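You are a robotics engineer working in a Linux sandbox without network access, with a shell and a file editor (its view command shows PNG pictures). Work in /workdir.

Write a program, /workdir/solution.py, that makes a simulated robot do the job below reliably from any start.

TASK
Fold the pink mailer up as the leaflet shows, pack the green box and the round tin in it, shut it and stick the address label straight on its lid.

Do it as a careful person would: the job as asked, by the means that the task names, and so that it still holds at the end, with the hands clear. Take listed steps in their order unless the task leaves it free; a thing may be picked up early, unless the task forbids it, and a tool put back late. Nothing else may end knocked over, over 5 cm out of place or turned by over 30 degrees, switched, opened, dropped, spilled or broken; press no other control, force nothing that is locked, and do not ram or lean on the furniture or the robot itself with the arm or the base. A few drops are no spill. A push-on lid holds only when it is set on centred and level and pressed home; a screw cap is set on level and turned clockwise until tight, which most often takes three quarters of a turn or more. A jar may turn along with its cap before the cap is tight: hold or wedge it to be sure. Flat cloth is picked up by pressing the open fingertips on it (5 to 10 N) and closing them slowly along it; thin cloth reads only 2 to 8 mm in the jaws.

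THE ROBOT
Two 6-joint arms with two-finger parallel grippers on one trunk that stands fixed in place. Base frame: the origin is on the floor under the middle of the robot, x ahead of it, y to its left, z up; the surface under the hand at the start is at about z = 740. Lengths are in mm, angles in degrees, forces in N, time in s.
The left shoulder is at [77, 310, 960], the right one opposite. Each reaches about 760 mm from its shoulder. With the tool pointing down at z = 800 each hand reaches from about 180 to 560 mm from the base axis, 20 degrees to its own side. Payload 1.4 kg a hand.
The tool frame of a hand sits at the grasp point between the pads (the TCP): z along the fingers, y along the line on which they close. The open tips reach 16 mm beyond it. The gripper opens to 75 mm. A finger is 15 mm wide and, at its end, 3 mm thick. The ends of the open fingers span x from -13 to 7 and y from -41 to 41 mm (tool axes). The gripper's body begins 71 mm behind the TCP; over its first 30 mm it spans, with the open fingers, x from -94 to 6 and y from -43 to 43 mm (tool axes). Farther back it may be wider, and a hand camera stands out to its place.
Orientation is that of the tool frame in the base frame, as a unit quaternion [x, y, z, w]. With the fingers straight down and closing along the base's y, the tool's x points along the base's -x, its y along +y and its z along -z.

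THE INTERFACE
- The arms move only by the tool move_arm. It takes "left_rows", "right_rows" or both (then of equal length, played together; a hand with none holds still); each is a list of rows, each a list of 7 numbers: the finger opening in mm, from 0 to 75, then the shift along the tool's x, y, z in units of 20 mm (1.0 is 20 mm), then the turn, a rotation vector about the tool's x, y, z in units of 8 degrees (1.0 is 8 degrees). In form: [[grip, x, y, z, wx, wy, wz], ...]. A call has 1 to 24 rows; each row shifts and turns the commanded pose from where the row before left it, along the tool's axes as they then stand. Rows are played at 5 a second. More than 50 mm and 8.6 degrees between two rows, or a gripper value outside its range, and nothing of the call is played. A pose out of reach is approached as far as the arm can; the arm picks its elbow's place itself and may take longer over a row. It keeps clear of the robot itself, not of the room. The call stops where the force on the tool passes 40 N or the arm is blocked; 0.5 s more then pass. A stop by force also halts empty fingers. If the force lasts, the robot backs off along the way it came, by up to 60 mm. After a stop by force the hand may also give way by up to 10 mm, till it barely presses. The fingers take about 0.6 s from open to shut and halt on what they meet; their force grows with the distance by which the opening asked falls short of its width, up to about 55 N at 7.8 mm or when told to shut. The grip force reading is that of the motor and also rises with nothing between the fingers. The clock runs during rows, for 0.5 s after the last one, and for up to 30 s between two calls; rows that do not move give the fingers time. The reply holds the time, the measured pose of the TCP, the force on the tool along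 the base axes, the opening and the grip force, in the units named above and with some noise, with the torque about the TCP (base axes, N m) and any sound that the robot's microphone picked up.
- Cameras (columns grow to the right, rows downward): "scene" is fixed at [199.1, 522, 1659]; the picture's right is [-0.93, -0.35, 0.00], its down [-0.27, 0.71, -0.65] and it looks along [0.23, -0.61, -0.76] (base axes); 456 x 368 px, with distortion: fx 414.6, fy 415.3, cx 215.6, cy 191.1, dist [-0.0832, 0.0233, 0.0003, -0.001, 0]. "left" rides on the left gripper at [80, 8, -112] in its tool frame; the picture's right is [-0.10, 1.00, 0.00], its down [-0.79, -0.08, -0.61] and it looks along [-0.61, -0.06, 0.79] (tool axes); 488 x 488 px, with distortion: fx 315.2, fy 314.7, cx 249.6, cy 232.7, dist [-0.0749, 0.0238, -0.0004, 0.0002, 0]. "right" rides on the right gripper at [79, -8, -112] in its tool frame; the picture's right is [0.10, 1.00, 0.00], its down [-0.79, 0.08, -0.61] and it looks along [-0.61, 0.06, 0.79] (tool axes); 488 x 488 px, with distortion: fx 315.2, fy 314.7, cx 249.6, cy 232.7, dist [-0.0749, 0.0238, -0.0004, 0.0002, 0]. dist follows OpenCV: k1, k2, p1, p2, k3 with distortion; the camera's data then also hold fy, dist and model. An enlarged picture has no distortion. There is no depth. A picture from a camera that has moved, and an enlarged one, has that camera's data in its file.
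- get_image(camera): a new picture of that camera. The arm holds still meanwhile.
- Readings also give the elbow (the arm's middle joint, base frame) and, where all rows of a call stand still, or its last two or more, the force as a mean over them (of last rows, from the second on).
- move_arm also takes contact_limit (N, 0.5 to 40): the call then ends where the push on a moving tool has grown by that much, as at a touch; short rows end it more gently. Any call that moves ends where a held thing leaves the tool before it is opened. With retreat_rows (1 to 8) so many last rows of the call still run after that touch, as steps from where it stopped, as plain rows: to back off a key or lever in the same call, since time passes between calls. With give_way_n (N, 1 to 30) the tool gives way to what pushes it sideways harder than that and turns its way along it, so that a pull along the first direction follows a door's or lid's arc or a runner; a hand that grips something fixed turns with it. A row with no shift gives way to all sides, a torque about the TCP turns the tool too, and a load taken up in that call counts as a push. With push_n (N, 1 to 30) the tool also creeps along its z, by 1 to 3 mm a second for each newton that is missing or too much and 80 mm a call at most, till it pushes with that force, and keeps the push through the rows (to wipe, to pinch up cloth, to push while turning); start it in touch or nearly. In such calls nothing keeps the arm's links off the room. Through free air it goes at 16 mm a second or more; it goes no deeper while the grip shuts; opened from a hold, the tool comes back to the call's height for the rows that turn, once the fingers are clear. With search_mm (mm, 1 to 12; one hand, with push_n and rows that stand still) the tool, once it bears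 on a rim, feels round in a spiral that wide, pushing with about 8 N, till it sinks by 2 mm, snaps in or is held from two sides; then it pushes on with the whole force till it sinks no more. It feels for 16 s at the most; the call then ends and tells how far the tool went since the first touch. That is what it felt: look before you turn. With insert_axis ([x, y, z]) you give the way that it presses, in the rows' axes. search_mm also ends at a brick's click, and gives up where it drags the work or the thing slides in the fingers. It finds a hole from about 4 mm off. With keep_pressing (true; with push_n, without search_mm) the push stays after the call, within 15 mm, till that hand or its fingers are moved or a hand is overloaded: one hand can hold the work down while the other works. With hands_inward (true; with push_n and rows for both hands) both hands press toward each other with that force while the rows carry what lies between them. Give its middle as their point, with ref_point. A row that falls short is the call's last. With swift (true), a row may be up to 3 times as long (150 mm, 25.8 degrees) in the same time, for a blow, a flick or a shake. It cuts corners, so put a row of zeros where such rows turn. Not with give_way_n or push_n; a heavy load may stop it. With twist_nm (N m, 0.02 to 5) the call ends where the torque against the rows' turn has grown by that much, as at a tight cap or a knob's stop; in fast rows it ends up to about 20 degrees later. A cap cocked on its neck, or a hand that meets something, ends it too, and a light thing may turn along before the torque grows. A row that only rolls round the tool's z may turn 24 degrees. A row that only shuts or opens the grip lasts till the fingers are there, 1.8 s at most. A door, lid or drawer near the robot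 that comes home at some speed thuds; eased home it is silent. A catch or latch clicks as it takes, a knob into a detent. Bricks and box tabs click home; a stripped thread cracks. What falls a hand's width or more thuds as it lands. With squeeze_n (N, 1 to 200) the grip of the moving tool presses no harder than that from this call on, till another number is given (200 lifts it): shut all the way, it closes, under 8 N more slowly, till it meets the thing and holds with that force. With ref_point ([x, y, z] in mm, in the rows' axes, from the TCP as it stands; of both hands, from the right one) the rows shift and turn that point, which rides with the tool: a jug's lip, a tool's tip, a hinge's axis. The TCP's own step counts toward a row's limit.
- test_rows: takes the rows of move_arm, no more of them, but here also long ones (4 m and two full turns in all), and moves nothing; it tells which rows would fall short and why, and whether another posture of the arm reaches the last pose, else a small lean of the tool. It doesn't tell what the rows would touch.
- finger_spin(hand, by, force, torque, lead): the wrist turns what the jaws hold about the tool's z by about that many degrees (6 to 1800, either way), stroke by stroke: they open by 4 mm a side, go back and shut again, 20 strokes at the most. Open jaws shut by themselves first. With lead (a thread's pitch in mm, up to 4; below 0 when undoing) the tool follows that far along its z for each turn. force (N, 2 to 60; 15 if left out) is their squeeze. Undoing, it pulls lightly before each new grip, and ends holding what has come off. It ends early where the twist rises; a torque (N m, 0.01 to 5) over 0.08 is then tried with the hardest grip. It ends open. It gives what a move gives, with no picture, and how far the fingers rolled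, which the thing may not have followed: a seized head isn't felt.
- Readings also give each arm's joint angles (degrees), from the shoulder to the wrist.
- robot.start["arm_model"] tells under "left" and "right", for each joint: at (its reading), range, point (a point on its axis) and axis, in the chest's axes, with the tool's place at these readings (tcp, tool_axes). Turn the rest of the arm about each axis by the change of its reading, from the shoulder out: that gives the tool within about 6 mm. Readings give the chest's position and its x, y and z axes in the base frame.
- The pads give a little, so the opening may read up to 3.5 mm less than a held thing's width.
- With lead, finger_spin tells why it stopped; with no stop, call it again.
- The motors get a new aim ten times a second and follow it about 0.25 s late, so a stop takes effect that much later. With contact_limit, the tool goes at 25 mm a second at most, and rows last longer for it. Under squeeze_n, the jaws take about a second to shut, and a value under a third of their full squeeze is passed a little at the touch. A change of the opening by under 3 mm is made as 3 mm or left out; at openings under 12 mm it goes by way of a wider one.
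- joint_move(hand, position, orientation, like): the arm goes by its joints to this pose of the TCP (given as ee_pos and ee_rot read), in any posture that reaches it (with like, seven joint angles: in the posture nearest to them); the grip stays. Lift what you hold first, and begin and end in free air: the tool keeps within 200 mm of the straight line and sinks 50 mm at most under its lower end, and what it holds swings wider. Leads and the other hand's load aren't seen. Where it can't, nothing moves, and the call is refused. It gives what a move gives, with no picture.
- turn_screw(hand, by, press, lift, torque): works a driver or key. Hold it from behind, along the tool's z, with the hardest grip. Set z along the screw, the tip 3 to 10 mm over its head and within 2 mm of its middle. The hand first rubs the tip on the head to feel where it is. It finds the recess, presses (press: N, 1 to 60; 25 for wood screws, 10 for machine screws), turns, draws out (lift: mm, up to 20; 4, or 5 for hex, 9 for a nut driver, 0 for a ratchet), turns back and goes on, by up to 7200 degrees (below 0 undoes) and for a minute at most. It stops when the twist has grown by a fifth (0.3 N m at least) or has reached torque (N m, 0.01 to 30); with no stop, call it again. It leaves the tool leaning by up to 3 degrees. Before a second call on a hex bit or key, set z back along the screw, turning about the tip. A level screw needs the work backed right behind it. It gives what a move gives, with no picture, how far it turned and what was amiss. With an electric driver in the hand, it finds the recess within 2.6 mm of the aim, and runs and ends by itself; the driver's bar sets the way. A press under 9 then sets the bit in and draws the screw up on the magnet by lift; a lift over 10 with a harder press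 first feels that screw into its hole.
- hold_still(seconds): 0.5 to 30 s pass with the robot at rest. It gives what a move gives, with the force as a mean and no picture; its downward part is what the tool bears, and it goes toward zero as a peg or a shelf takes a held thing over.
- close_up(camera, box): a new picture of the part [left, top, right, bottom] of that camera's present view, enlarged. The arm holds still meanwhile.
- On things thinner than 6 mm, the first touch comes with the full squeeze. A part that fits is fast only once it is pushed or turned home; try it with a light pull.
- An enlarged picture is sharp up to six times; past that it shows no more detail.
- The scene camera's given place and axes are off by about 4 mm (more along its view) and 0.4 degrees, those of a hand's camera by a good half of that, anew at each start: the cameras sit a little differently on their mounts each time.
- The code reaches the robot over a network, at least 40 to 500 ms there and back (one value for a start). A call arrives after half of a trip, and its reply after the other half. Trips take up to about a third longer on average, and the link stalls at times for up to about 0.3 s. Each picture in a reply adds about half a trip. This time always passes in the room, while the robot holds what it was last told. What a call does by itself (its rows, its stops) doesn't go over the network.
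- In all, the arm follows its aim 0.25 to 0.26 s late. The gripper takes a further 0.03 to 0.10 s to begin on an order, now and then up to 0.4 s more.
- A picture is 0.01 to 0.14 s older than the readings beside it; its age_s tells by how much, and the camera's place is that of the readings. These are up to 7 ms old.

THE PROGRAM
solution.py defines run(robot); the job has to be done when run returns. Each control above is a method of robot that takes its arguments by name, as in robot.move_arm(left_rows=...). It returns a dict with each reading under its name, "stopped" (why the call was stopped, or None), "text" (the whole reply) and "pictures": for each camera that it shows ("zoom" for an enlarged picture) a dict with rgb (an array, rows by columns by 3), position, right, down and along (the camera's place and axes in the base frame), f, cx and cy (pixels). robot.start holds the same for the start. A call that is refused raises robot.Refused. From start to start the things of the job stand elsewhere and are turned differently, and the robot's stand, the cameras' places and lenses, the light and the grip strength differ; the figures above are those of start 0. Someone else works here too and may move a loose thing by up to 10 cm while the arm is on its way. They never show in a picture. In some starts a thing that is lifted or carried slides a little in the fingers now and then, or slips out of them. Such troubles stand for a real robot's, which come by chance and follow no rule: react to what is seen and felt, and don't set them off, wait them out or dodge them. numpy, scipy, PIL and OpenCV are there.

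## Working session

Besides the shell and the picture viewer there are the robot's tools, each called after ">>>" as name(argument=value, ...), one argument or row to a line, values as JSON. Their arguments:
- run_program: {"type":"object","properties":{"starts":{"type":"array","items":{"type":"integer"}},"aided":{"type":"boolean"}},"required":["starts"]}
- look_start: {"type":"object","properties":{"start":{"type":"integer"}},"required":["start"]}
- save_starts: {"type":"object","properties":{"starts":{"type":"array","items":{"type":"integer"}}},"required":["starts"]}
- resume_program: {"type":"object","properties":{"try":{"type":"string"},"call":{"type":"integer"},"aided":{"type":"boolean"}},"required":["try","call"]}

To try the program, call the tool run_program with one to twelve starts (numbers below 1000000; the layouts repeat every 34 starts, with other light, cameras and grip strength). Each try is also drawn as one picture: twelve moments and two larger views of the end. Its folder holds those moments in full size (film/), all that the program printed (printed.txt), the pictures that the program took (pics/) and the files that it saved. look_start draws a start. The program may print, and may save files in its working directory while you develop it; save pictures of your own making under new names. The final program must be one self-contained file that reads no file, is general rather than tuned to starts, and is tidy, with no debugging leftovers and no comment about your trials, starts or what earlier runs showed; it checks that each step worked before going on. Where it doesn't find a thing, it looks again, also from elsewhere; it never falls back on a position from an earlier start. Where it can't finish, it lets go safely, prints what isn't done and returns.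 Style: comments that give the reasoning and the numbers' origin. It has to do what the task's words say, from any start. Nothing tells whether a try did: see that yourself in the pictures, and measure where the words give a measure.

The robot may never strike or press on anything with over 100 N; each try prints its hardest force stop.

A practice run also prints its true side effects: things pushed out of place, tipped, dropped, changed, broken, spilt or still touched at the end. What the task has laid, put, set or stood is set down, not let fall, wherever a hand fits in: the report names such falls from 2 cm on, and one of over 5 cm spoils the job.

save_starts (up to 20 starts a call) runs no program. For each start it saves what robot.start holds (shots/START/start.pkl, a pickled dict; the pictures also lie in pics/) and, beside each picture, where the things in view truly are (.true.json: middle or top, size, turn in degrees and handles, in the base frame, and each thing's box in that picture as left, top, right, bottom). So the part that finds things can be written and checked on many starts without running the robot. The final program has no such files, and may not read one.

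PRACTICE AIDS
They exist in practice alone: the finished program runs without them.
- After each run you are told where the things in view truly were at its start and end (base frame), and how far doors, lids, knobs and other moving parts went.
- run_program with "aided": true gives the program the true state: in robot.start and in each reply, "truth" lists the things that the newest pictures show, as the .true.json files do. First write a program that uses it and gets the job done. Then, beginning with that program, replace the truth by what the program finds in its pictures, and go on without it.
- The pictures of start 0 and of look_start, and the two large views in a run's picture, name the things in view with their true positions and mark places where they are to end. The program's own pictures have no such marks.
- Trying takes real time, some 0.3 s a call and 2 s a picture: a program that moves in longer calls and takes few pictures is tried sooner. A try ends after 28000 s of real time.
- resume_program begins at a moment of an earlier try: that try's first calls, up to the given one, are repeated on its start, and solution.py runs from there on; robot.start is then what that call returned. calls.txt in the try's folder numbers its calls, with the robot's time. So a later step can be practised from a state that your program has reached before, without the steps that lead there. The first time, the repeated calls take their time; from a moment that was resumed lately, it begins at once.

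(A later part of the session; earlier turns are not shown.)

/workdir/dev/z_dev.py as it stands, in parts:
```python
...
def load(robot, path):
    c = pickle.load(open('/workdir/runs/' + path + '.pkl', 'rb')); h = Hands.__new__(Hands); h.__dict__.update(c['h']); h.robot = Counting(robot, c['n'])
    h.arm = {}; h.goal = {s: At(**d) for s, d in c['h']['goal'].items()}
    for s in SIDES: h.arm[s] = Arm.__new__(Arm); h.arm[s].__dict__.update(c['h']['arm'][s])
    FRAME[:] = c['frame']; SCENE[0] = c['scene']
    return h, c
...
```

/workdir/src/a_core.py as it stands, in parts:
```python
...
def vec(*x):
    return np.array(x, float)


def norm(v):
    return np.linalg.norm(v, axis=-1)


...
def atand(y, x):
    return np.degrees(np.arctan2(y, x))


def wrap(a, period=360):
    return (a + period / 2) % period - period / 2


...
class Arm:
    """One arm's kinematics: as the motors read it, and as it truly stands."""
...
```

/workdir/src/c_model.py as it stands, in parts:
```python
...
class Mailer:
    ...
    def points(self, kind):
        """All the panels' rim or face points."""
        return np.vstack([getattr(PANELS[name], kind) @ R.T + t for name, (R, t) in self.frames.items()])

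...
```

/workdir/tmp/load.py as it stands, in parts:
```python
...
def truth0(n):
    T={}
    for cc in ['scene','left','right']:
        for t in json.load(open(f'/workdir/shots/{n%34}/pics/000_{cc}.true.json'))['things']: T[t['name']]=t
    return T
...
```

View /workdir/start0/pics/000_scene.png

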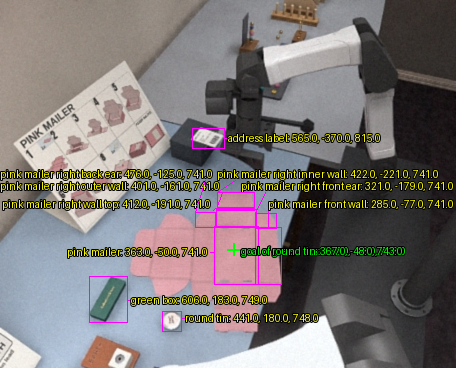

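```bash
cd /workdir; for n in 058 059 060 061 062 063; do echo "=== $n"; awk '/^def run\(robot\)/{f=1} f' runs/${n}_start5/solution.py | cut -c1-260; done
```

```text
=== 058
def run(robot):
    j=back(robot,'054_start5/s3'); h=j.hands; s='right'
    G=lambda *a,**k: tgrip(j,s,*a,**k); C=lambda *a,**k: corner(j,s,*a,**k)
    S=lambda v,z,lean,g,F=(0,0),u=-16,pitch=21: jaw(j,'right',v,z,lean,g,u=u,pitch=pitch,F=F)
    h.move(right=[G(46,0,40,out=80),G(46,0,30)],speed=80)
    h.move(right=[G(46,0,0)]*4,options=dict(squeeze_n=30))
    h.move(right=[G(38,30,0,3),G(28,70,0,4),G(50,40,0,-1),G(70,20,0,-2,u=-24,pitch=19),G(90,0,0,-3,pitch=19)],speed=60); j.note(right_outer=90,right_top=0)
    h.move(right=[G(70,15,0),G(50,28,0),G(50,28,30),G(50,28,30,out=75)],options=dict(squeeze_n=200)); expect(j,right_outer=46,right_top=30); j.look(); keep(j,'s4')
    P=dict(u=-22,pitch=16)
    h.move(right=[S(205,80,35,50,**P),S(195,32,45,50,**P),S(150,28,46,50,**P),C(44,15,46,50,1),C(60,12,46,50,2),C(75,11,44,50,2.5,pitch=19),C(90,10,38,48,3,u=-16,pitch=21)],speed=70); j.note(right_outer=90,right_top=60); keep(j,'s5')
    h.move(right=[S(90,45,20,42,(2,-2.5))],speed=40); j.note(right_top=90)
    h.move(right=[S(90,38,12,38,(1,-3)),S(90,28,5,28,(0,-3))],speed=40); j.note(right_inner=60)
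    h.move(right=[S(90,22,0,18,(0,-3))],speed=40); j.note(right_inner=78)
    h.move(right=[j.at((-16,-85,20),grip=0,push=(0,0,-3))]*5,options=dict(squeeze_n=15)); j.note(right_inner=90)
    h.move(right=[j.at((-16,-85,20),grip=40)],options=dict(squeeze_n=200)); j.note()
=== 059
def run(robot):
    j=back(robot,'058_start5/s5'); h=j.hands; s='right'
    S=lambda v,z,lean,g,F=(0,0),u=-16,pitch=21: jaw(j,'right',v,z,lean,g,u=u,pitch=pitch,F=F)
    h.move(right=[S(90,45,20,44,(2,-2)),S(90,36,8,44,(1,-2)),S(90,26,0,37,(0,-1.5))],speed=40); j.note(right_top=90,right_inner=50)
    h.move(right=[S(90,13,0,31)],speed=40); j.note(right_inner=60)
    h.move(right=[S(90,14,0,20),S(90,15,0,10),j.at((-16,-85,16),grip=0),j.at((-16,-85,16),grip=0)],options=dict(squeeze_n=50)); j.note(right_inner=90)
    h.move(right=[j.at((-16,-85,16),rx(8)@held(180,21),0)]*2); j.note()
    h.move(right=[j.at((-16,-85,16),rx(-6)@held(180,21),0,(0,0,-5))]*2); j.note()
    h.move(right=[j.at((-16,-85,16),held(180,21),0),j.at((-16,-85,16),grip=40)],options=dict(squeeze_n=200)); j.note()
=== 060
def run(robot):
    j=back(robot,'058_start5/s5'); h=j.hands; s='right'
    S=lambda v,z,lean,g,F=(0,0),u=-16,pitch=21: jaw(j,'right',v,z,lean,g,u=u,pitch=pitch,F=F)
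    h.move(right=[S(90,45,20,44,(2,-2)),S(90,36,8,44,(1,-2)),S(90,26,0,37,(0,-1.5)),S(90,13,0,31)],speed=50)
    h.move(right=[S(90,14,0,20),S(90,15,0,10),j.at((-16,-85,16),grip=0),j.at((-16,-85,16),grip=0)],options=dict(squeeze_n=50)); log(h.reply['text'][-300:] if not DRY else ''); j.note(right_outer=90,right_top=70,right_inner=110)
    h.move(right=[j.at((-16,-85,16),grip=30),j.at((-20,-85,90))],options=dict(squeeze_n=200)); j.look(); keep(j,'s6')
    R=held(-90,5)
    h.move(right=[j.at((-16,-88,85),R,30),j.at((-16,-88,68))])
    for f in (8,16,24,32):
        h.move(right=[j.at((-16,-88,61),push=(0,0,-f))]*2,speed=40); j.note()
    log(h.reply['text'][-300:] if not DRY else '')
    h.move(right=[j.at((-16,-88,64)),j.at((-16,-110,120))]); j.look(); keep(j,'s7')
=== 061
def run(robot):
    j=back(robot,'060_start5/s7'); h=j.hands; s='right'
    h.move(left=[lid(j,88,88,40),lid(j,88,88,40,out=90),j.at((-20,190,190))],right=[j.at((-40,-230,160))],options=dict(squeeze_n=200)); j.look()
    shot(h,centre=W(0,-80,10),half=75,tag='a')
    R=held(90,10)
    h.move(left=[j.at((-10,0,130),R,75),j.at((-5,-10,70))]); shot(h,cam='left',tag='b'); tipshot(h,'left',110,tag='c')
    h.move(left=[j.at((-5,0,130))]); keep(j,'s8')
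=== 062
def run(robot):
    j=back(robot,'060_start5/s6'); h=j.hands; s='right'
    R=held(180,20)
    h.move(right=[j.at((-13,-85,24),R,24)]); h.move(right=[j.at((-13,-85,24),R,0)]*5,options=dict(squeeze_n=6)); j.note()
    h.move(right=[j.at((-13,-85,20),R,0,(0,0,-11))]*2,speed=30); j.note()
    h.move(right=[j.at((-13,-85,20),R,20)]); j.note()
    h.move(right=[j.at((-13,-85,18),R,0)]*4,options=dict(squeeze_n=50)); j.note()
    h.move(right=[j.at((-13,-85,18),rx(-9)@R,0,(0,0,-8))]*2); j.note()
    h.move(right=[j.at((-13,-85,18),rx(-9)@R,12,(0,0,-8)),j.at((-13,-85,18),R,24)]); j.note()
    h.move(right=[j.at((-20,-85,90))],options=dict(squeeze_n=200)); j.look()
    R=held(-90,5)
    h.move(right=[j.at((-16,-88,85),R,30),j.at((-16,-88,68))])
    for f in (10,20):
        h.move(right=[j.at((-16,-88,61),push=(0,0,-f))]*2,speed=40); j.note()
    h.move(right=[j.at((-16,-88,64)),j.at((-16,-110,120))]); j.look(); keep(j,'s7')
=== 063
def run(robot):
    j=back(robot,'062_start5/s7'); h=j.hands; W_=dict(v=45,pitch=42,hz=36)
    h.move(left=[lid(j,88,88,40),lid(j,88,88,40,out=90),j.at((-20,200,170))],options=dict(squeeze_n=200)); j.look()
    grab(j,'right',**W_); place(j,'right',(355,-50),0,**W_); j.look()
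    one(j,'left','front',32,14,top=140,hold=5)
    one(j,'left','back',48,10,top=150,hold=5); keep(j,'s8')
    def holder(up):
        a=onwall(j,'right',88,0,press=0 if up else 5,**W_)
        if not up: return a
        Q=j.mailer.R@rx(7)@j.mailer.R.T; c=j.mailer.at(0,-90,0)
        return At(c+Q@(a.tip-c)+[0,0,3],Q@a.R,0)
    side_roll(j,'left',holder); keep(j,'s9')
```

```bash
cd /workdir; for n in 070 071 072 073 074; do echo "=== $n"; awk '/^def run\(robot\)/{f=1} f' runs/${n}_start5/solution.py | cut -c1-260; done
```

```text
=== 070
def run(robot):
    j=back(robot,'069_start5/s0'); h=j.hands; s='right'
    lam=j.mailer.folds['lid']; tau=j.mailer.folds['tuck']; V=lambda *a,**k: vee2(j,s,*a,**k)
    h.move(right=[V(lam,tau,5,60,up=30),V(lam,tau,2,60,up=4)],speed=80); j.note()
    h.move(right=[V(6,50,0,60,60,110),V(12,62,0,60,150,200)],speed=40); j.note(tuck=62,lid=12)
    h.move(right=[V(18,76,0,60,230,230)],speed=40); j.note(tuck=76,lid=18)
    h.move(right=[V(25,95,-2,52,250,250)],speed=40); j.note(tuck=95,lid=25); keep(j,'s0')
    h.move(right=[V(32,105,0,None,250,250,.5),V(38,112,3,None,250,250,1)],speed=40); j.note(tuck=112,lid=38)
    h.move(right=[V(50,112,14,None,250,250,1)],speed=40); j.note(tuck=112,lid=50)
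    h.move(right=[V(62,112,26,None,250,250,1)],speed=40); j.note(tuck=112,lid=62)
    h.move(right=[V(70,110,30,None,250,250,1)],speed=40); j.note(tuck=110,lid=70); keep(j,'s1')
=== 071
def run(robot):
    j=back(robot,'070_start5/s0'); h=j.hands; s='right'; j.look()
    V=lambda *a,**k: vee2(j,s,*a,b=32,**k); G=34
    h.move(right=[V(28,112,-2,42,220,250,.5),V(34,118,2,G,220,230,1),V(34,118,2,G,220,230,1)],speed=40); j.note(tuck=118,lid=34)
    h.move(right=[V(48,118,16,G,250,200,1)],speed=40); j.note(lid=48)
    h.move(right=[V(60,118,28,G,250,200,1)],speed=40); j.note(lid=60)
    h.move(right=[V(71,116,36,G,250,200,1)],speed=40); j.note(lid=71); keep(j,'s0')
    L=lambda *a,**k: onlid(j,s,*a,**k)
    h.move(right=[L(72,72,25,48,3.5),L(74,72,5,60,4),L(80,72,-4,60,4)],speed=40); j.note(lid=80,tuck=96)
    h.move(right=[L(90,72,-6,60,7)],speed=40); j.note(lid=90,tuck=90); wait(h,3); keep(j,'s1')
    h.move(right=[L(90,72,-6,60,0),L(90,72,-6,60,0,gap=25),L(90,72,0,60,0,gap=70)],speed=60); j.note(); wait(h,5); j.note(); keep(j,'s2')
=== 072
def run(robot):
    j=back(robot,'071_start5/s2'); h=j.hands; ITEMS.append(1); OBST.pop('label')
    c=(443,-295,815.3); A=lambda *a,**k: LB(c,-13,*a,**k); L=60
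    h.move(right=[j.at((-40,-120,170),held(-100,10),30),A(-40,70,40,30),A(-35,2,L,30)])
    if not DRY:
        r=robot.close_up(camera='scene',box=[290,130,400,220]); h.robot.n+=1; cv2.imwrite('leaf.png',r['pictures']['zoom']['rgb'][...,::-1]); log(r.get('truth'))
        shot(h,cam='right')
    h.move(right=[A(12,2,L,30)],speed=60); zoom(j,c,80); shot(h,cam='right'); keep(j,'s0')
    h.move(right=[A(12,3,L,15),A(12,3,L,0),A(12,3,L,0)],options=dict(squeeze_n=200)); zoom(j,c,80); shot(h,cam='right')
    h.move(right=[A(8,25,L,0)],speed=50); zoom(j,c,80); shot(h,cam='right')
    h.move(right=[A(-10,70,L,0)],speed=50); zoom(j,vec(*c)+[-20,0,40],80); shot(h,cam='right'); keep(j,'s1')
    j.look()
    B=lambda *a,**k: LB(j.mailer.at(0,0,61),np.degrees(np.arctan2(j.mailer.R[1,0],j.mailer.R[0,0])),*a,**k)
    h.move(right=[B(12,85,L,0),B(12,60,L,0)]); zoom(j,j.mailer.at(0,0,90),90); shot(h,cam='right'); keep(j,'s2')
    if DRY: h.move(right=[B(12,3,L,0)])
=== 073
def run(robot):
    j=back(robot,'072_start5/s2'); h=j.hands; ITEMS.append(1); OBST.pop('label'); L=60
    c=j.mailer.at(1,0,58.5); B=lambda *a,**k: LB(c,np.degrees(np.arctan2(j.mailer.R[1,0],j.mailer.R[0,0])),*a,**k)
    def Z(): zoom(j,c+[-10,0,10],70)
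    h.move(right=[B(25,50,L,0),B(24,38,L,0)],speed=50); Z()
    h.move(right=[B(17,22,L,0)],speed=40); Z()
    h.move(right=[B(13,8,L,0),B(12,3,L,0)],speed=40); Z(); shot(h,cam='right'); keep(j,'s0')
    h.move(right=[B(15,8,L,12),B(15,8,L,12),B(15,8,L,12)],speed=40); Z(); shot(h,cam='right')
    h.move(right=[B(4,9,L,12)],speed=30); Z()
    h.move(right=[B(-12,11,L,12)],speed=30); Z(); shot(h,cam='right')
    h.move(right=[B(-20,30,L,12)],speed=50); Z(); keep(j,'s1')
=== 074
def run(robot):
    j=back(robot,'073_start5/s0'); h=j.hands; ITEMS.append(1); OBST.pop('label'); L=60
    c=j.mailer.at(1,0,58.5); B=lambda *a,**k: LB(c,np.degrees(np.arctan2(j.mailer.R[1,0],j.mailer.R[0,0])),*a,**k)
    def Z(): zoom(j,c+[-10,0,10],70)
    P=lambda u,v,z,g,f=0,p=6: j.at((u,v,58.5+z),held(90,p),g,(0,0,-f))
    h.move(left=[P(18,60,90,26),P(18,0,25,26)]); h.move(left=[P(18,0,0,26),P(18,0,0,26,8)],speed=40); Z()
    h.move(right=[B(15,8,L,12),B(15,8,L,12),B(15,8,L,12)],speed=40); Z(); keep(j,'s0')
    h.move(right=[B(4,9,L,12)],speed=30); Z()
    h.move(right=[B(-8,10,L,12)],speed=30); Z(); shot(h,cam='right')
    h.move(right=[B(-20,14,L,12)],speed=30); Z()
    h.move(right=[B(-20,50,50,12)],speed=50); Z(); keep(j,'s1')
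```

```bash
cd /workdir; for n in 052 053 054 064 065 066 067 068 069; do echo "=== $n"; awk '/^def run\(robot\)/{f=1} f' runs/${n}_start5/solution.py | cut -c1-240; done
```

```text
=== 052
def run(robot):
    j=back(robot,'051_start5/s1'); h=j.hands
    h.move(right=[j.at((-60,-140,110))]); unhold(j,'left'); grab(j,'left'); expect(j,front=88); j.look()
    place(j,'left',(312,-25),0); j.look()
    one(j,'right','front',32,14,top=140,hold=7)
    one(j,'right','back',46,10,top=145,hold=7); keep(j,'s0')
    place(j,'left',(350,-20),-3); j.look(); keep(j,'s1')
    m=j.mailer; j.mailer=Mailer(m.origin+[0,0,30],m.R,m.folds); up=onwall(j,'left',88,0); j.mailer=m
    w=under(j,'right',11,F=0); out=m.R@vec(0,-38,4)
    h.move(left=[up],right=[At(w.tip+out+[0,0,70],w.R,56),At(w.tip+out)]); h.move(right=[w],speed=60); j.note()
    h.move(left=[onwall(j,'left',88,0),onwall(j,'left',88,0,press=5)],speed=50); j.note(right_outer=11)
    h.move(right=[under(j,'right',o) for o in range(20,95,12)],speed=90); j.note(right_outer=90); wait(h,3)
    h.move(right=[under(j,'right',o,F=0) for o in (75,60,45,38)]+[jaw(j,'right',215,75,40,50,u=-22,pitch=22)]); expect(j,right_outer=50); j.look(); keep(j,'s2')
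=== 053
def run(robot):
    j=back(robot,'052_start5/s0'); h=j.hands
    one(j,'right','front',32,14,top=140,hold=7)
    place(j,'left',(350,-20),-3); j.look(); keep(j,'s1')
    m=j.mailer; j.mailer=Mailer(m.origin+[0,0,30],m.R,m.folds); up=onwall(j,'left',88,0); j.mailer=m
    w=under(j,'right',11,F=0); out=m.R@vec(0,-38,4)
    h.move(left=[up],right=[At(w.tip+out+[0,0,70],w.R,56),At(w.tip+out)]); h.move(right=[w],speed=60); j.note()
    h.move(left=[onwall(j,'left',88,0),onwall(j,'left',88,0,press=5)],speed=50); j.note(right_outer=11)
    h.move(right=[under(j,'right',o) for o in range(20,95,12)],speed=90); j.note(right_outer=90); wait(h,3)
    h.move(right=[under(j,'right',o,F=0) for o in (75,60,45,38)]+[jaw(j,'right',215,75,40,50,u=-22,pitch=22)]); expect(j,right_outer=50); j.look(); keep(j,'s2')
    h.move(left=[onwall(j,'left',86,30),onwall(j,'left',86,30,out=90),j.at((40,170,190))]); j.look()
    B=j.mailer.folds['back']
    h.move(left=[lid(j,B,B,60,plane=88,shift=(8,0,0),out=80),lid(j,B,B,60,plane=88,shift=(8,0,0))]); j.note()
    h.move(left=[lid(j,B,B,30,plane=88),lid(j,B+4,B+10,0,plane=84),lid(j,B+4,B+10,0,plane=84)],options=dict(squeeze_n=200)); j.note()
    h.move(left=[lid(j,95,80,0,push=(0,0,-7))],speed=50); expect(j,back=90,lid=-10); j.look(); keep(j,'s3')
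=== 054
def run(robot):
    j=back(robot,'053_start5/s1'); h=j.hands
    m=j.mailer; j.mailer=Mailer(m.origin+[0,0,30],m.R,m.folds); up=onwall(j,'left',88,0); j.mailer=m
    w=under(j,'right',11,F=0); out=m.R@vec(0,-38,4)
    h.move(left=[up],right=[At(w.tip+out+[0,0,70],w.R,56),At(w.tip+out)]); h.move(right=[w],speed=60); j.note()
    h.move(left=[onwall(j,'left',88,0),onwall(j,'left',88,0,press=5)],speed=50); j.note(right_outer=11)
    h.move(right=[under(j,'right',o) for o in range(20,95,12)],speed=90); j.note(right_outer=90); wait(h,3)
    h.move(right=[under(j,'right',o,F=0) for o in (75,60,45,38)]+[jaw(j,'right',215,75,40,50,u=-22,pitch=18)]); expect(j,right_outer=50); j.look(); keep(j,'s2')
    h.move(left=[onwall(j,'left',86,30),onwall(j,'left',86,30,out=90),j.at((40,170,190))]); j.look()
    B=j.mailer.folds['back']
    h.move(left=[lid(j,B,B,60,plane=88,shift=(8,0,0),out=80),lid(j,B,B,60,plane=88,shift=(8,0,0))])
    h.move(left=[lid(j,B+6,B+6,30,plane=84),lid(j,B+14,B+14,0),lid(j,B+14,B+14,0)],options=dict(squeeze_n=200)); j.note()
    h.move(left=[lid(j,92,92,0,push=(0,0,-7))],speed=50); expect(j,back=90); j.look(); keep(j,'s3')
=== 064
def run(robot):
    j=back(robot,'053_start5/s1'); h=j.hands
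    h.move(left=letgo(j,'left')); j.look()
    grab(j,'right',**W_); place(j,'right',(352,-45),0,**W_); j.look()
    one(j,'left','back',46,10,top=145,hold=6)
    one(j,'left','front',32,14,top=140,hold=6); 
    h.move(right=letgo(j,'right',**W_)); j.look(); keep(j,'s0')
    grab(j,'left',**W_); place(j,'left',(352,-15),-3,**W_); j.look()
    flap_up(j,'right','left'); keep(j,'s1')
    h.move(left=letgo(j,'left',**W_)+[j.at((40,170,190))]); j.look(); take_lid(j); keep(j,'s2')
    roll(j,'right'); keep(j,'s3')
    h.move(left=[lid(j,88,88,40),lid(j,88,88,40,out=90),j.at((-20,200,170))],options=dict(squeeze_n=200)); j.look()
    grab(j,'right',**W_); place(j,'right',(358,-50),0,**W_); j.look(); keep(j,'s4')
    flap_up(j,'left','right'); keep(j,'s5'); roll(j,'left'); keep(j,'s6')
=== 065
def run(robot):
    j=back(robot,'064_start5/s2'); h=j.hands
    roll(j,'right'); keep(j,'s3')
    if not DRY and j.mailer.folds['right inner']<80: return
    h.move(left=[lid(j,88,88,40),lid(j,88,88,40,out=90),j.at((-20,200,170))],options=dict(squeeze_n=200)); j.look()
    grab(j,'right',**W_); place(j,'right',(358,-50),0,**W_); j.look(); keep(j,'s4')
    flap_up(j,'left','right'); keep(j,'s5'); roll(j,'left'); keep(j,'s6')
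=== 066
def run(robot):
    j=back(robot,'065_start5/s6'); h=j.hands; ITEMS.append(1)
    h.move(right=letgo(j,'right',**W_)+[j.at((-40,-240,190),held(-110,10))]); j.look()
    pack(j); keep(j,'s0'); ITEMS.clear()
    grab(j,'right',**W_); place(j,'right',(360,-40),0,**W_); j.look()
    fold_wing(j,'left',115); keep(j,'s1')
    h.move(right=letgo(j,'right',**W_)); j.look()
    K=dict(b=34,v=25,pitch=25)
    h.move(left=[j.at((20,120,270),held(90,25),40),ontuck(j,'left',0,40,out=45,**K),ontuck(j,'left',0,40,**K)]); 
    h.move(left=[ontuck(j,'left',0,0,**K)]*3+[ontuck(j,'left',0,0,push=6,**K)],options=dict(squeeze_n=200)); j.look()
    fold_wing(j,'right',138); keep(j,'s2')
=== 067
def run(robot):
    j=back(robot,'066_start5/s2'); h=j.hands
    K=dict(b=35,v=22,pitch=20); s='right'
    h.move(left=[ontuck(j,'left',0,40,**K),ontuck(j,'left',0,40,out=45,**K),j.at((30,180,230))]); j.look()
    h.move(right=[j.at((20,-130,250),held(-90,20),40),ontuck(j,s,0,40,out=45,**K),ontuck(j,s,0,40,**K)]); 
    h.move(right=[ontuck(j,s,0,0,**K)]*3+[ontuck(j,s,0,0,push=6,**K)],options=dict(squeeze_n=200)); j.look()
    fold_wing(j,'left',115); keep(j,'s0')
    h.move(right=[ontuck(j,s,t,0,push=5,M=190*min(1,t/15),**K) for t in (10,20,35,50,66)],speed=60); j.note(tuck=66)
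    P=dict(v=22,pitch=20)
    h.move(right=[presser(j,s,0,68,64,16,4,100,**P),presser(j,s,0,80,55,24,4.5,100,**P)],speed=50); j.note(tuck=80)
    h.move(right=[presser(j,s,0,t,50,24,5,np.interp(t,[80,125],[100,0]),**P) for t in (90,100,112,124)],speed=50); j.note(tuck=124)
    wait(h,4)
    h.move(right=[presser(j,s,0,t,45,24,0,**P) for t in (110,90,70)]+[j.at((10,-22,230),held(-90,10),60)],speed=80); expect(j,tuck=70); j.look(); keep(j,'s1')
    h.move(right=[ridge(j,s,0,70,0,dg=16,up=25),ridge(j,s,0,72,0,dg=12),ridge(j,s,0,90,0,3,dg=4),ridge(j,s,5,105,0,5)],speed=50); j.note(tuck=105,lid=5)
    for ls in ((15,25,35),(45,55),(62,68),(72,)):
        h.move(right=[ridge(j,s,l,112 if l<65 else 176-l,max(0,l-40),4 if l<65 else 3,b=np.interp(l,[55,80],[38,18])) for l in ls],speed=50); j.note(lid=ls[-1],tuck=min(112,176-ls[-1]))
    keep(j,'s2')
=== 068
def run(robot):
    j=back(robot,'066_start5/s2'); h=j.hands
    K=dict(b=35,v=26,pitch=15); s='right'
    h.move(left=[ontuck(j,'left',0,40,b=34,v=25,pitch=25),ontuck(j,'left',0,40,out=45,b=34,v=25,pitch=25),j.at((30,180,230))]); j.look()
    h.move(right=[j.at((20,-130,250),held(-90,20),40),ontuck(j,s,0,40,out=45,**K),ontuck(j,s,0,40,**K)]); 
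    h.move(right=[ontuck(j,s,0,0,**K)]*3+[ontuck(j,s,0,0,push=6,**K)],options=dict(squeeze_n=200)); j.look()
    fold_wing(j,'left',146); keep(j,'s0')
    def G(t):
        f=min(1,t/16); return ontuck(j,s,t,0,lam=6*f,push=6+5*t/72,fwd=-2*f,M=400*f,**K)
    h.move(right=[G(t) for t in (8,16,30,45)],speed=60); j.note(tuck=45)
    h.move(right=[G(t) for t in (60,72)],speed=60); j.note(tuck=72)
    P=dict(v=26,pitch=15,b=36)
    h.move(right=[presser(j,s,6,76,78,8,11,190,**P),presser(j,s,6,86,76,14,11,190,**P)],speed=50); j.note(tuck=86)
    h.move(right=[presser(j,s,6,t,70,22,11,190,**P) for t in (96,106,116)],speed=50); j.note(tuck=116)
    wait(h,4)
    h.move(right=[presser(j,s,6*f,66+50*f,70,22,11*f,190*f,**P) for f in (.66,.33,0)]+[presser(j,s,0,62,70,30,0,**P|dict(b=80)),j.at((-30,-22,230),held(-90,10),60)],speed=80); expect(j,tuck=65); j.look(); keep(j,'s1')
    if j.mailer.folds['tuck']<52: return
    h.move(right=[ridge(j,s,0,65,0,dg=16,up=25),ridge(j,s,0,66,0,dg=12),ridge(j,s,4,85,0,4,dg=5),ridge(j,s,10,100,0,8,dg=2)],speed=50); j.note(tuck=100,lid=10)
    for ls in ((18,26,35),(45,55),(62,68),(72,)):
        h.move(right=[ridge(j,s,l,112 if l<65 else 176-l,max(0,l-40),np.interp(l,[15,60],[9,5]),b=np.interp(l,[55,80],[38,18])) for l in ls],speed=50); j.note(lid=ls[-1],tuck=min(112,176-ls[-1]))
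    keep(j,'s2')
=== 069
def run(robot):
    j=back(robot,'066_start5/s2'); h=j.hands
    K=dict(b=35,v=26,pitch=15); s='right'
    fold_wing(j,'right',152,hold=4)
    h.move(left=[ontuck(j,'left',0,40,b=34,v=25,pitch=25),ontuck(j,'left',0,40,out=45,b=34,v=25,pitch=25),j.at((30,180,230))])
    h.move(right=[j.at((20,-130,250),held(-90,20),40),ontuck(j,s,0,40,out=45,**K),ontuck(j,s,0,40,**K)]); 
    h.move(right=[ontuck(j,s,0,0,**K)]*3+[ontuck(j,s,0,0,push=6,**K)],options=dict(squeeze_n=200))
    fold_wing(j,'left',152,hold=4)
    def G(t,g=0,k=1,**kw):
        f=min(1,t/16)*k; return ontuck(j,s,t,g,lam=6*f,push=6*k,fwd=-1*f,M=250*f,**K,**kw)
    h.move(right=[G(t) for t in (8,16,30,45,60,74)],speed=60); j.note(tuck=74); wait(h,4)
    h.move(right=[G(60,k=.5),G(45,k=0),G(45,30,0),G(45,30,0,out=40)],speed=80); expect(j,tuck=44,lid=2); j.look(); keep(j,'s0')
    lam=j.mailer.folds['lid']; th=lam+j.mailer.folds['tuck']; L0=-16
    E=lambda *a,**k: edgegrip(j,s,*a,**k)
    h.move(right=[j.at((10,-26,235),held(-90,30),70),E(lam,th,L0,out=45),E(lam,th,L0)],speed=80)
    h.move(right=[E(lam,th,L0,0)]*5,options=dict(squeeze_n=14)); j.note()
    def F(t): f=min(1,(t-th)/30); return E(lam+(7-lam)*f,t,L0+t-th,0,push=6*min(1,3*f),fwd=-f,M=220*f)
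    h.move(right=[F(t) for t in (th+10,th+20,th+35)],speed=60); j.note(tuck=75)
    h.move(right=[F(t) for t in (100,110,121)],speed=60); j.note(tuck=114); wait(h,3)
    h.move(right=[E(5,95,L0+95-th,0,push=4,M=100),E(3,68,L0+68-th,0),E(3,68,L0+68-th),E(3,68,L0+68-th,out=40)],speed=80,options=dict(squeeze_n=200)); expect(j,tuck=65); j.look(); keep(j,'s1')
    if j.mailer.folds['tuck']<55: return
    lam=j.mailer.folds['lid']; tau=j.mailer.folds['tuck']; V=lambda *a,**k: vee(j,s,*a,**k)
    h.move(right=[V(lam,tau,-12,60,up=25),V(lam,tau,-12,60,up=3),V(lam+4,tau+6,-12,60,2.5),V(20,76,-12,60,3.5),V(33,82,-12,60,3.5)],speed=50); j.note(tuck=82,lid=33)
    h.move(right=[V(42,100,-3,55,3),V(50,114,10,48,3)],speed=40); j.note(tuck=114,lid=50)
    h.move(right=[V(62,114,22,48,2.5),V(70,110,25,48,2.5,b=34)],speed=40); j.note(tuck=110,lid=70); keep(j,'s2')
```

```bash
cd /workdir; cat runs/0[3-7]*_start5/log.txt 2>/dev/null | grep -a '!' | sed 's/[0-9.]\+/N/g' | cut -c1-200 | sort | uniq -c | sort -rn | head -30; ls runs/074_start5 runs/078_start75; python3 - <<'E'
import json
T=json.load(open('/workdir/shots/5/pics/000_scene.true.json'))['things']
for t in T:
    if not t['name'].startswith('pink mailer ') or 'lid' in t['name']: print({k:v for k,v in t.items() if k!='box'})
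E
```

```text
      6     ! stopped in row N (right hand): the held thing left the tool; the commanded pose is now the measured one
      6     ! right hand out of reach, approached as far as the arm can: row N (row N: the arm would meet the robot's body; short by N mm and N degrees)
      3     ! the right forearm leant on something, up to N N
      3     ! heard: click, click
      2     ! stopped in row N (right hand): the force on the tool passed its limit at N N (the readings are from after the stop); the commanded pose is now the measured one
      2     ! stopped in row N (left hand): the held thing left the tool; the commanded pose is now the measured one
      1     ! left hand out of reach, approached as far as the arm can: row N (row N: the arm would meet the robot's body; short by N mm and N degrees)
runs/074_start5:
calls.txt
film
film.png
log.txt
pics
printed.txt
s0.pkl
s1.pkl
solution.py
v361.png
v363.png
v365.png
v367.png
v368.png
v370.png
v372.png

runs/078_start75:
calls.txt
data.pkl
film
film.png
log.txt
pics
printed.txt
solution.py
{'name': 'pink mailer', 'centre': [338.0, -79.0, 741.0], 'size': [176.0, 108.0, 3.0], 'yaw': -88.0, 'tilt': 0, 'foot_top_z': [740.0, 743.0]}
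{'name': 'green box', 'centre': [502.0, 187.0, 749.0], 'size': [107.0, 42.0, 18.0], 'yaw': -137.0, 'tilt': 0, 'foot_top_z': [740.0, 758.0]}
{'name': 'round tin', 'centre': [325.0, 218.0, 748.0], 'size': [44.0, 44.0, 17.0], 'yaw': -100.0, 'tilt': 0, 'foot_top_z': [740.0, 757.0]}
{'name': 'address label', 'centre': [443.0, -295.0, 815.0], 'size': [60.0, 80.0, 0.0], 'yaw': -103.0, 'tilt': 0, 'foot_top_z': [815.0, 816.0]}
```

```bash
cd /workdir; grep -n "def move" -A3 dev/b_move.py | head; grep -n "speed" dev/b_move.py | head -5; python3 - <<'E'
exec(open('tmp/load.py').read())
for n in range(34):
    T=truth0(n); st=pickle.load(open(f'shots/{n}/start.pkl','rb')); sh=Arm(st,'left').points[0]
    def f(k):
        if k not in T: return '-'
        c=vec(*T[k]['centre']); d=c-sh; return f"{c[0]:.0f},{c[1]:.0f} y{wrap(T[k]['yaw']+(90 if k in('pink mailer','address label') else 0),180):.0f}"+(f" r{norm(d[:2]):.0f} rel{wrap(T[k]['yaw']-atand(d[1],d[0]),180):.0f}" if k in('green box','round tin') else '')
    print(n,' | '.join(f(k) for k in('pink mailer','green box','round tin','address label')))
print(sh)
E
```

```text
104:    def move(self, speed=120, options=None, **ways):
105-        return self.play({s: self.track(s, w, speed) for s, w in ways.items()}, **(options or {}))
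106-
107-    def trace(self, sides):
56:    def track(self, side, way, speed):
64:            steps = max(np.linalg.norm(goal.tip - here.tip) / (0.2 * speed), 1,
104:    def move(self, speed=120, options=None, **ways):
105:        return self.play({s: self.track(s, w, speed) for s, w in ways.items()}, **(options or {}))
0 363,-50 y19 | 606,183 y-89 r558 rel-77 | 441,180 y-58 r399 rel-41 | 565,-370 y-6
1 381,-84 y16 | 426,186 y-1 r383 rel16 | 552,274 y18 r493 rel21 | 527,-247 y-1
2 346,55 y3 | 425,331 y-49 r366 rel-54 | 609,404 y17 r559 rel6 | 477,-170 y17
3 308,-15 y-21 | 514,250 y-84 r457 rel-78 | 596,182 y39 r549 rel51 | 483,-226 y-15
4 359,-36 y-9 | 570,184 y-32 r523 rel-19 | 362,266 y51 r304 rel57 | 499,-314 y-13
5 338,-79 y2 | 502,187 y43 r456 rel57 | 325,218 y80 r277 rel-83 | 443,-295 y-13
6 361,15 y-12 | 520,198 y-87 r471 rel-74 | 606,348 y82 r548 rel77 | 531,-266 y12
7 248,101 y1 | 447,350 y48 r390 rel41 | 390,248 y-42 r334 rel-33 | 369,-230 y-7
8 341,7 y5 | 580,238 y89 r524 rel-84 | 431,259 y10 r373 rel16 | 522,-184 y-10
9 269,58 y11 | 514,303 y-47 r454 rel-47 | 415,272 y-65 r356 rel-60 | 431,-188 y-17
10 318,-14 y29 | 331,224 y-76 r281 rel-60 | 469,269 y65 r410 rel69 | 389,-299 y-13
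11 254,8 y-9 | 299,326 y64 r240 rel58 | 427,235 y-72 r373 rel-62 | 467,-218 y19
12 287,158 y-14 | 622,277 y-11 r562 rel-9 | 440,356 y-28 r384 rel-36 | 458,-166 y2
13 387,-132 y-2 | 576,78 y-14 r562 rel9 | 566,206 y-36 r515 rel-25 | 519,-357 y18
14 321,-39 y4 | 362,203 y-12 r317 rel6 | 467,218 y32 r415 rel43 | 453,-302 y-9
15 292,85 y-9 | 476,333 y50 r417 rel45 | 327,390 y-70 r282 rel-89 | 400,-173 y-14
16 367,27 y2 | 564,251 y82 r506 rel88 | 359,327 y-16 r300 rel-21 | 520,-229 y-2
17 341,26 y-20 | 685,156 y10 r642 rel23 | 513,249 y-44 r456 rel-38 | 522,-232 y1
18 361,5 y-10 | 558,310 y7 r498 rel6 | 490,207 y76 r440 rel88 | 533,-210 y-13
19 223,42 y22 | 405,283 y-3 r345 rel-0 | 439,360 y42 r384 rel33 | 433,-193 y-18
20 311,-7 y-17 | 494,173 y19 r452 rel35 | 612,70 y-32 r598 rel-9 | 498,-279 y-23
21 291,-22 y-6 | 252,284 y-37 r193 rel-32 | 589,294 y58 r529 rel59 | 416,-275 y-11
22 263,41 y-8 | 448,240 y-8 r393 rel1 | 383,351 y43 r327 rel34 | 470,-242 y-3
23 313,-69 y-18 | 476,231 y-79 r422 rel-70 | 592,221 y-71 r538 rel-63 | 464,-284 y-22
24 232,50 y-2 | 560,126 y75 r530 rel-86 | 586,279 y69 r527 rel71 | 473,-257 y29
25 285,62 y-21 | 426,304 y-15 r366 rel-16 | 571,246 y2 r514 rel8 | 437,-203 y-25
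26 415,54 y38 | 658,354 y-55 r601 rel-60 | 374,332 y-56 r316 rel-62 | 570,-231 y21
27 245,32 y20 | 495,322 y10 r435 rel7 | 565,203 y-26 r514 rel-15 | 394,-195 y0
28 358,-22 y31 | 560,218 y-19 r507 rel-10 | 510,322 y-63 r451 rel-66 | 539,-182 y4
29 343,20 y4 | 640,177 y2 r593 rel14 | 502,313 y-42 r442 rel-44 | 569,-251 y4
30 350,-115 y15 | 278,175 y-81 r251 rel-51 | 413,131 y70 r391 rel-84 | 469,-290 y-28
31 222,97 y2 | 359,336 y-71 r301 rel-78 | 505,323 y84 r446 rel81 | 429,-215 y20
32 291,-116 y17 | 395,136 y17 r373 rel43 | 499,190 y30 r453 rel44 | 418,-318 y6
33 314,82 y14 | 545,356 y40 r488 rel33 | 432,307 y48 r372 rel47 | 468,-134 y-27
[ 59.9 300.  919.3]
```

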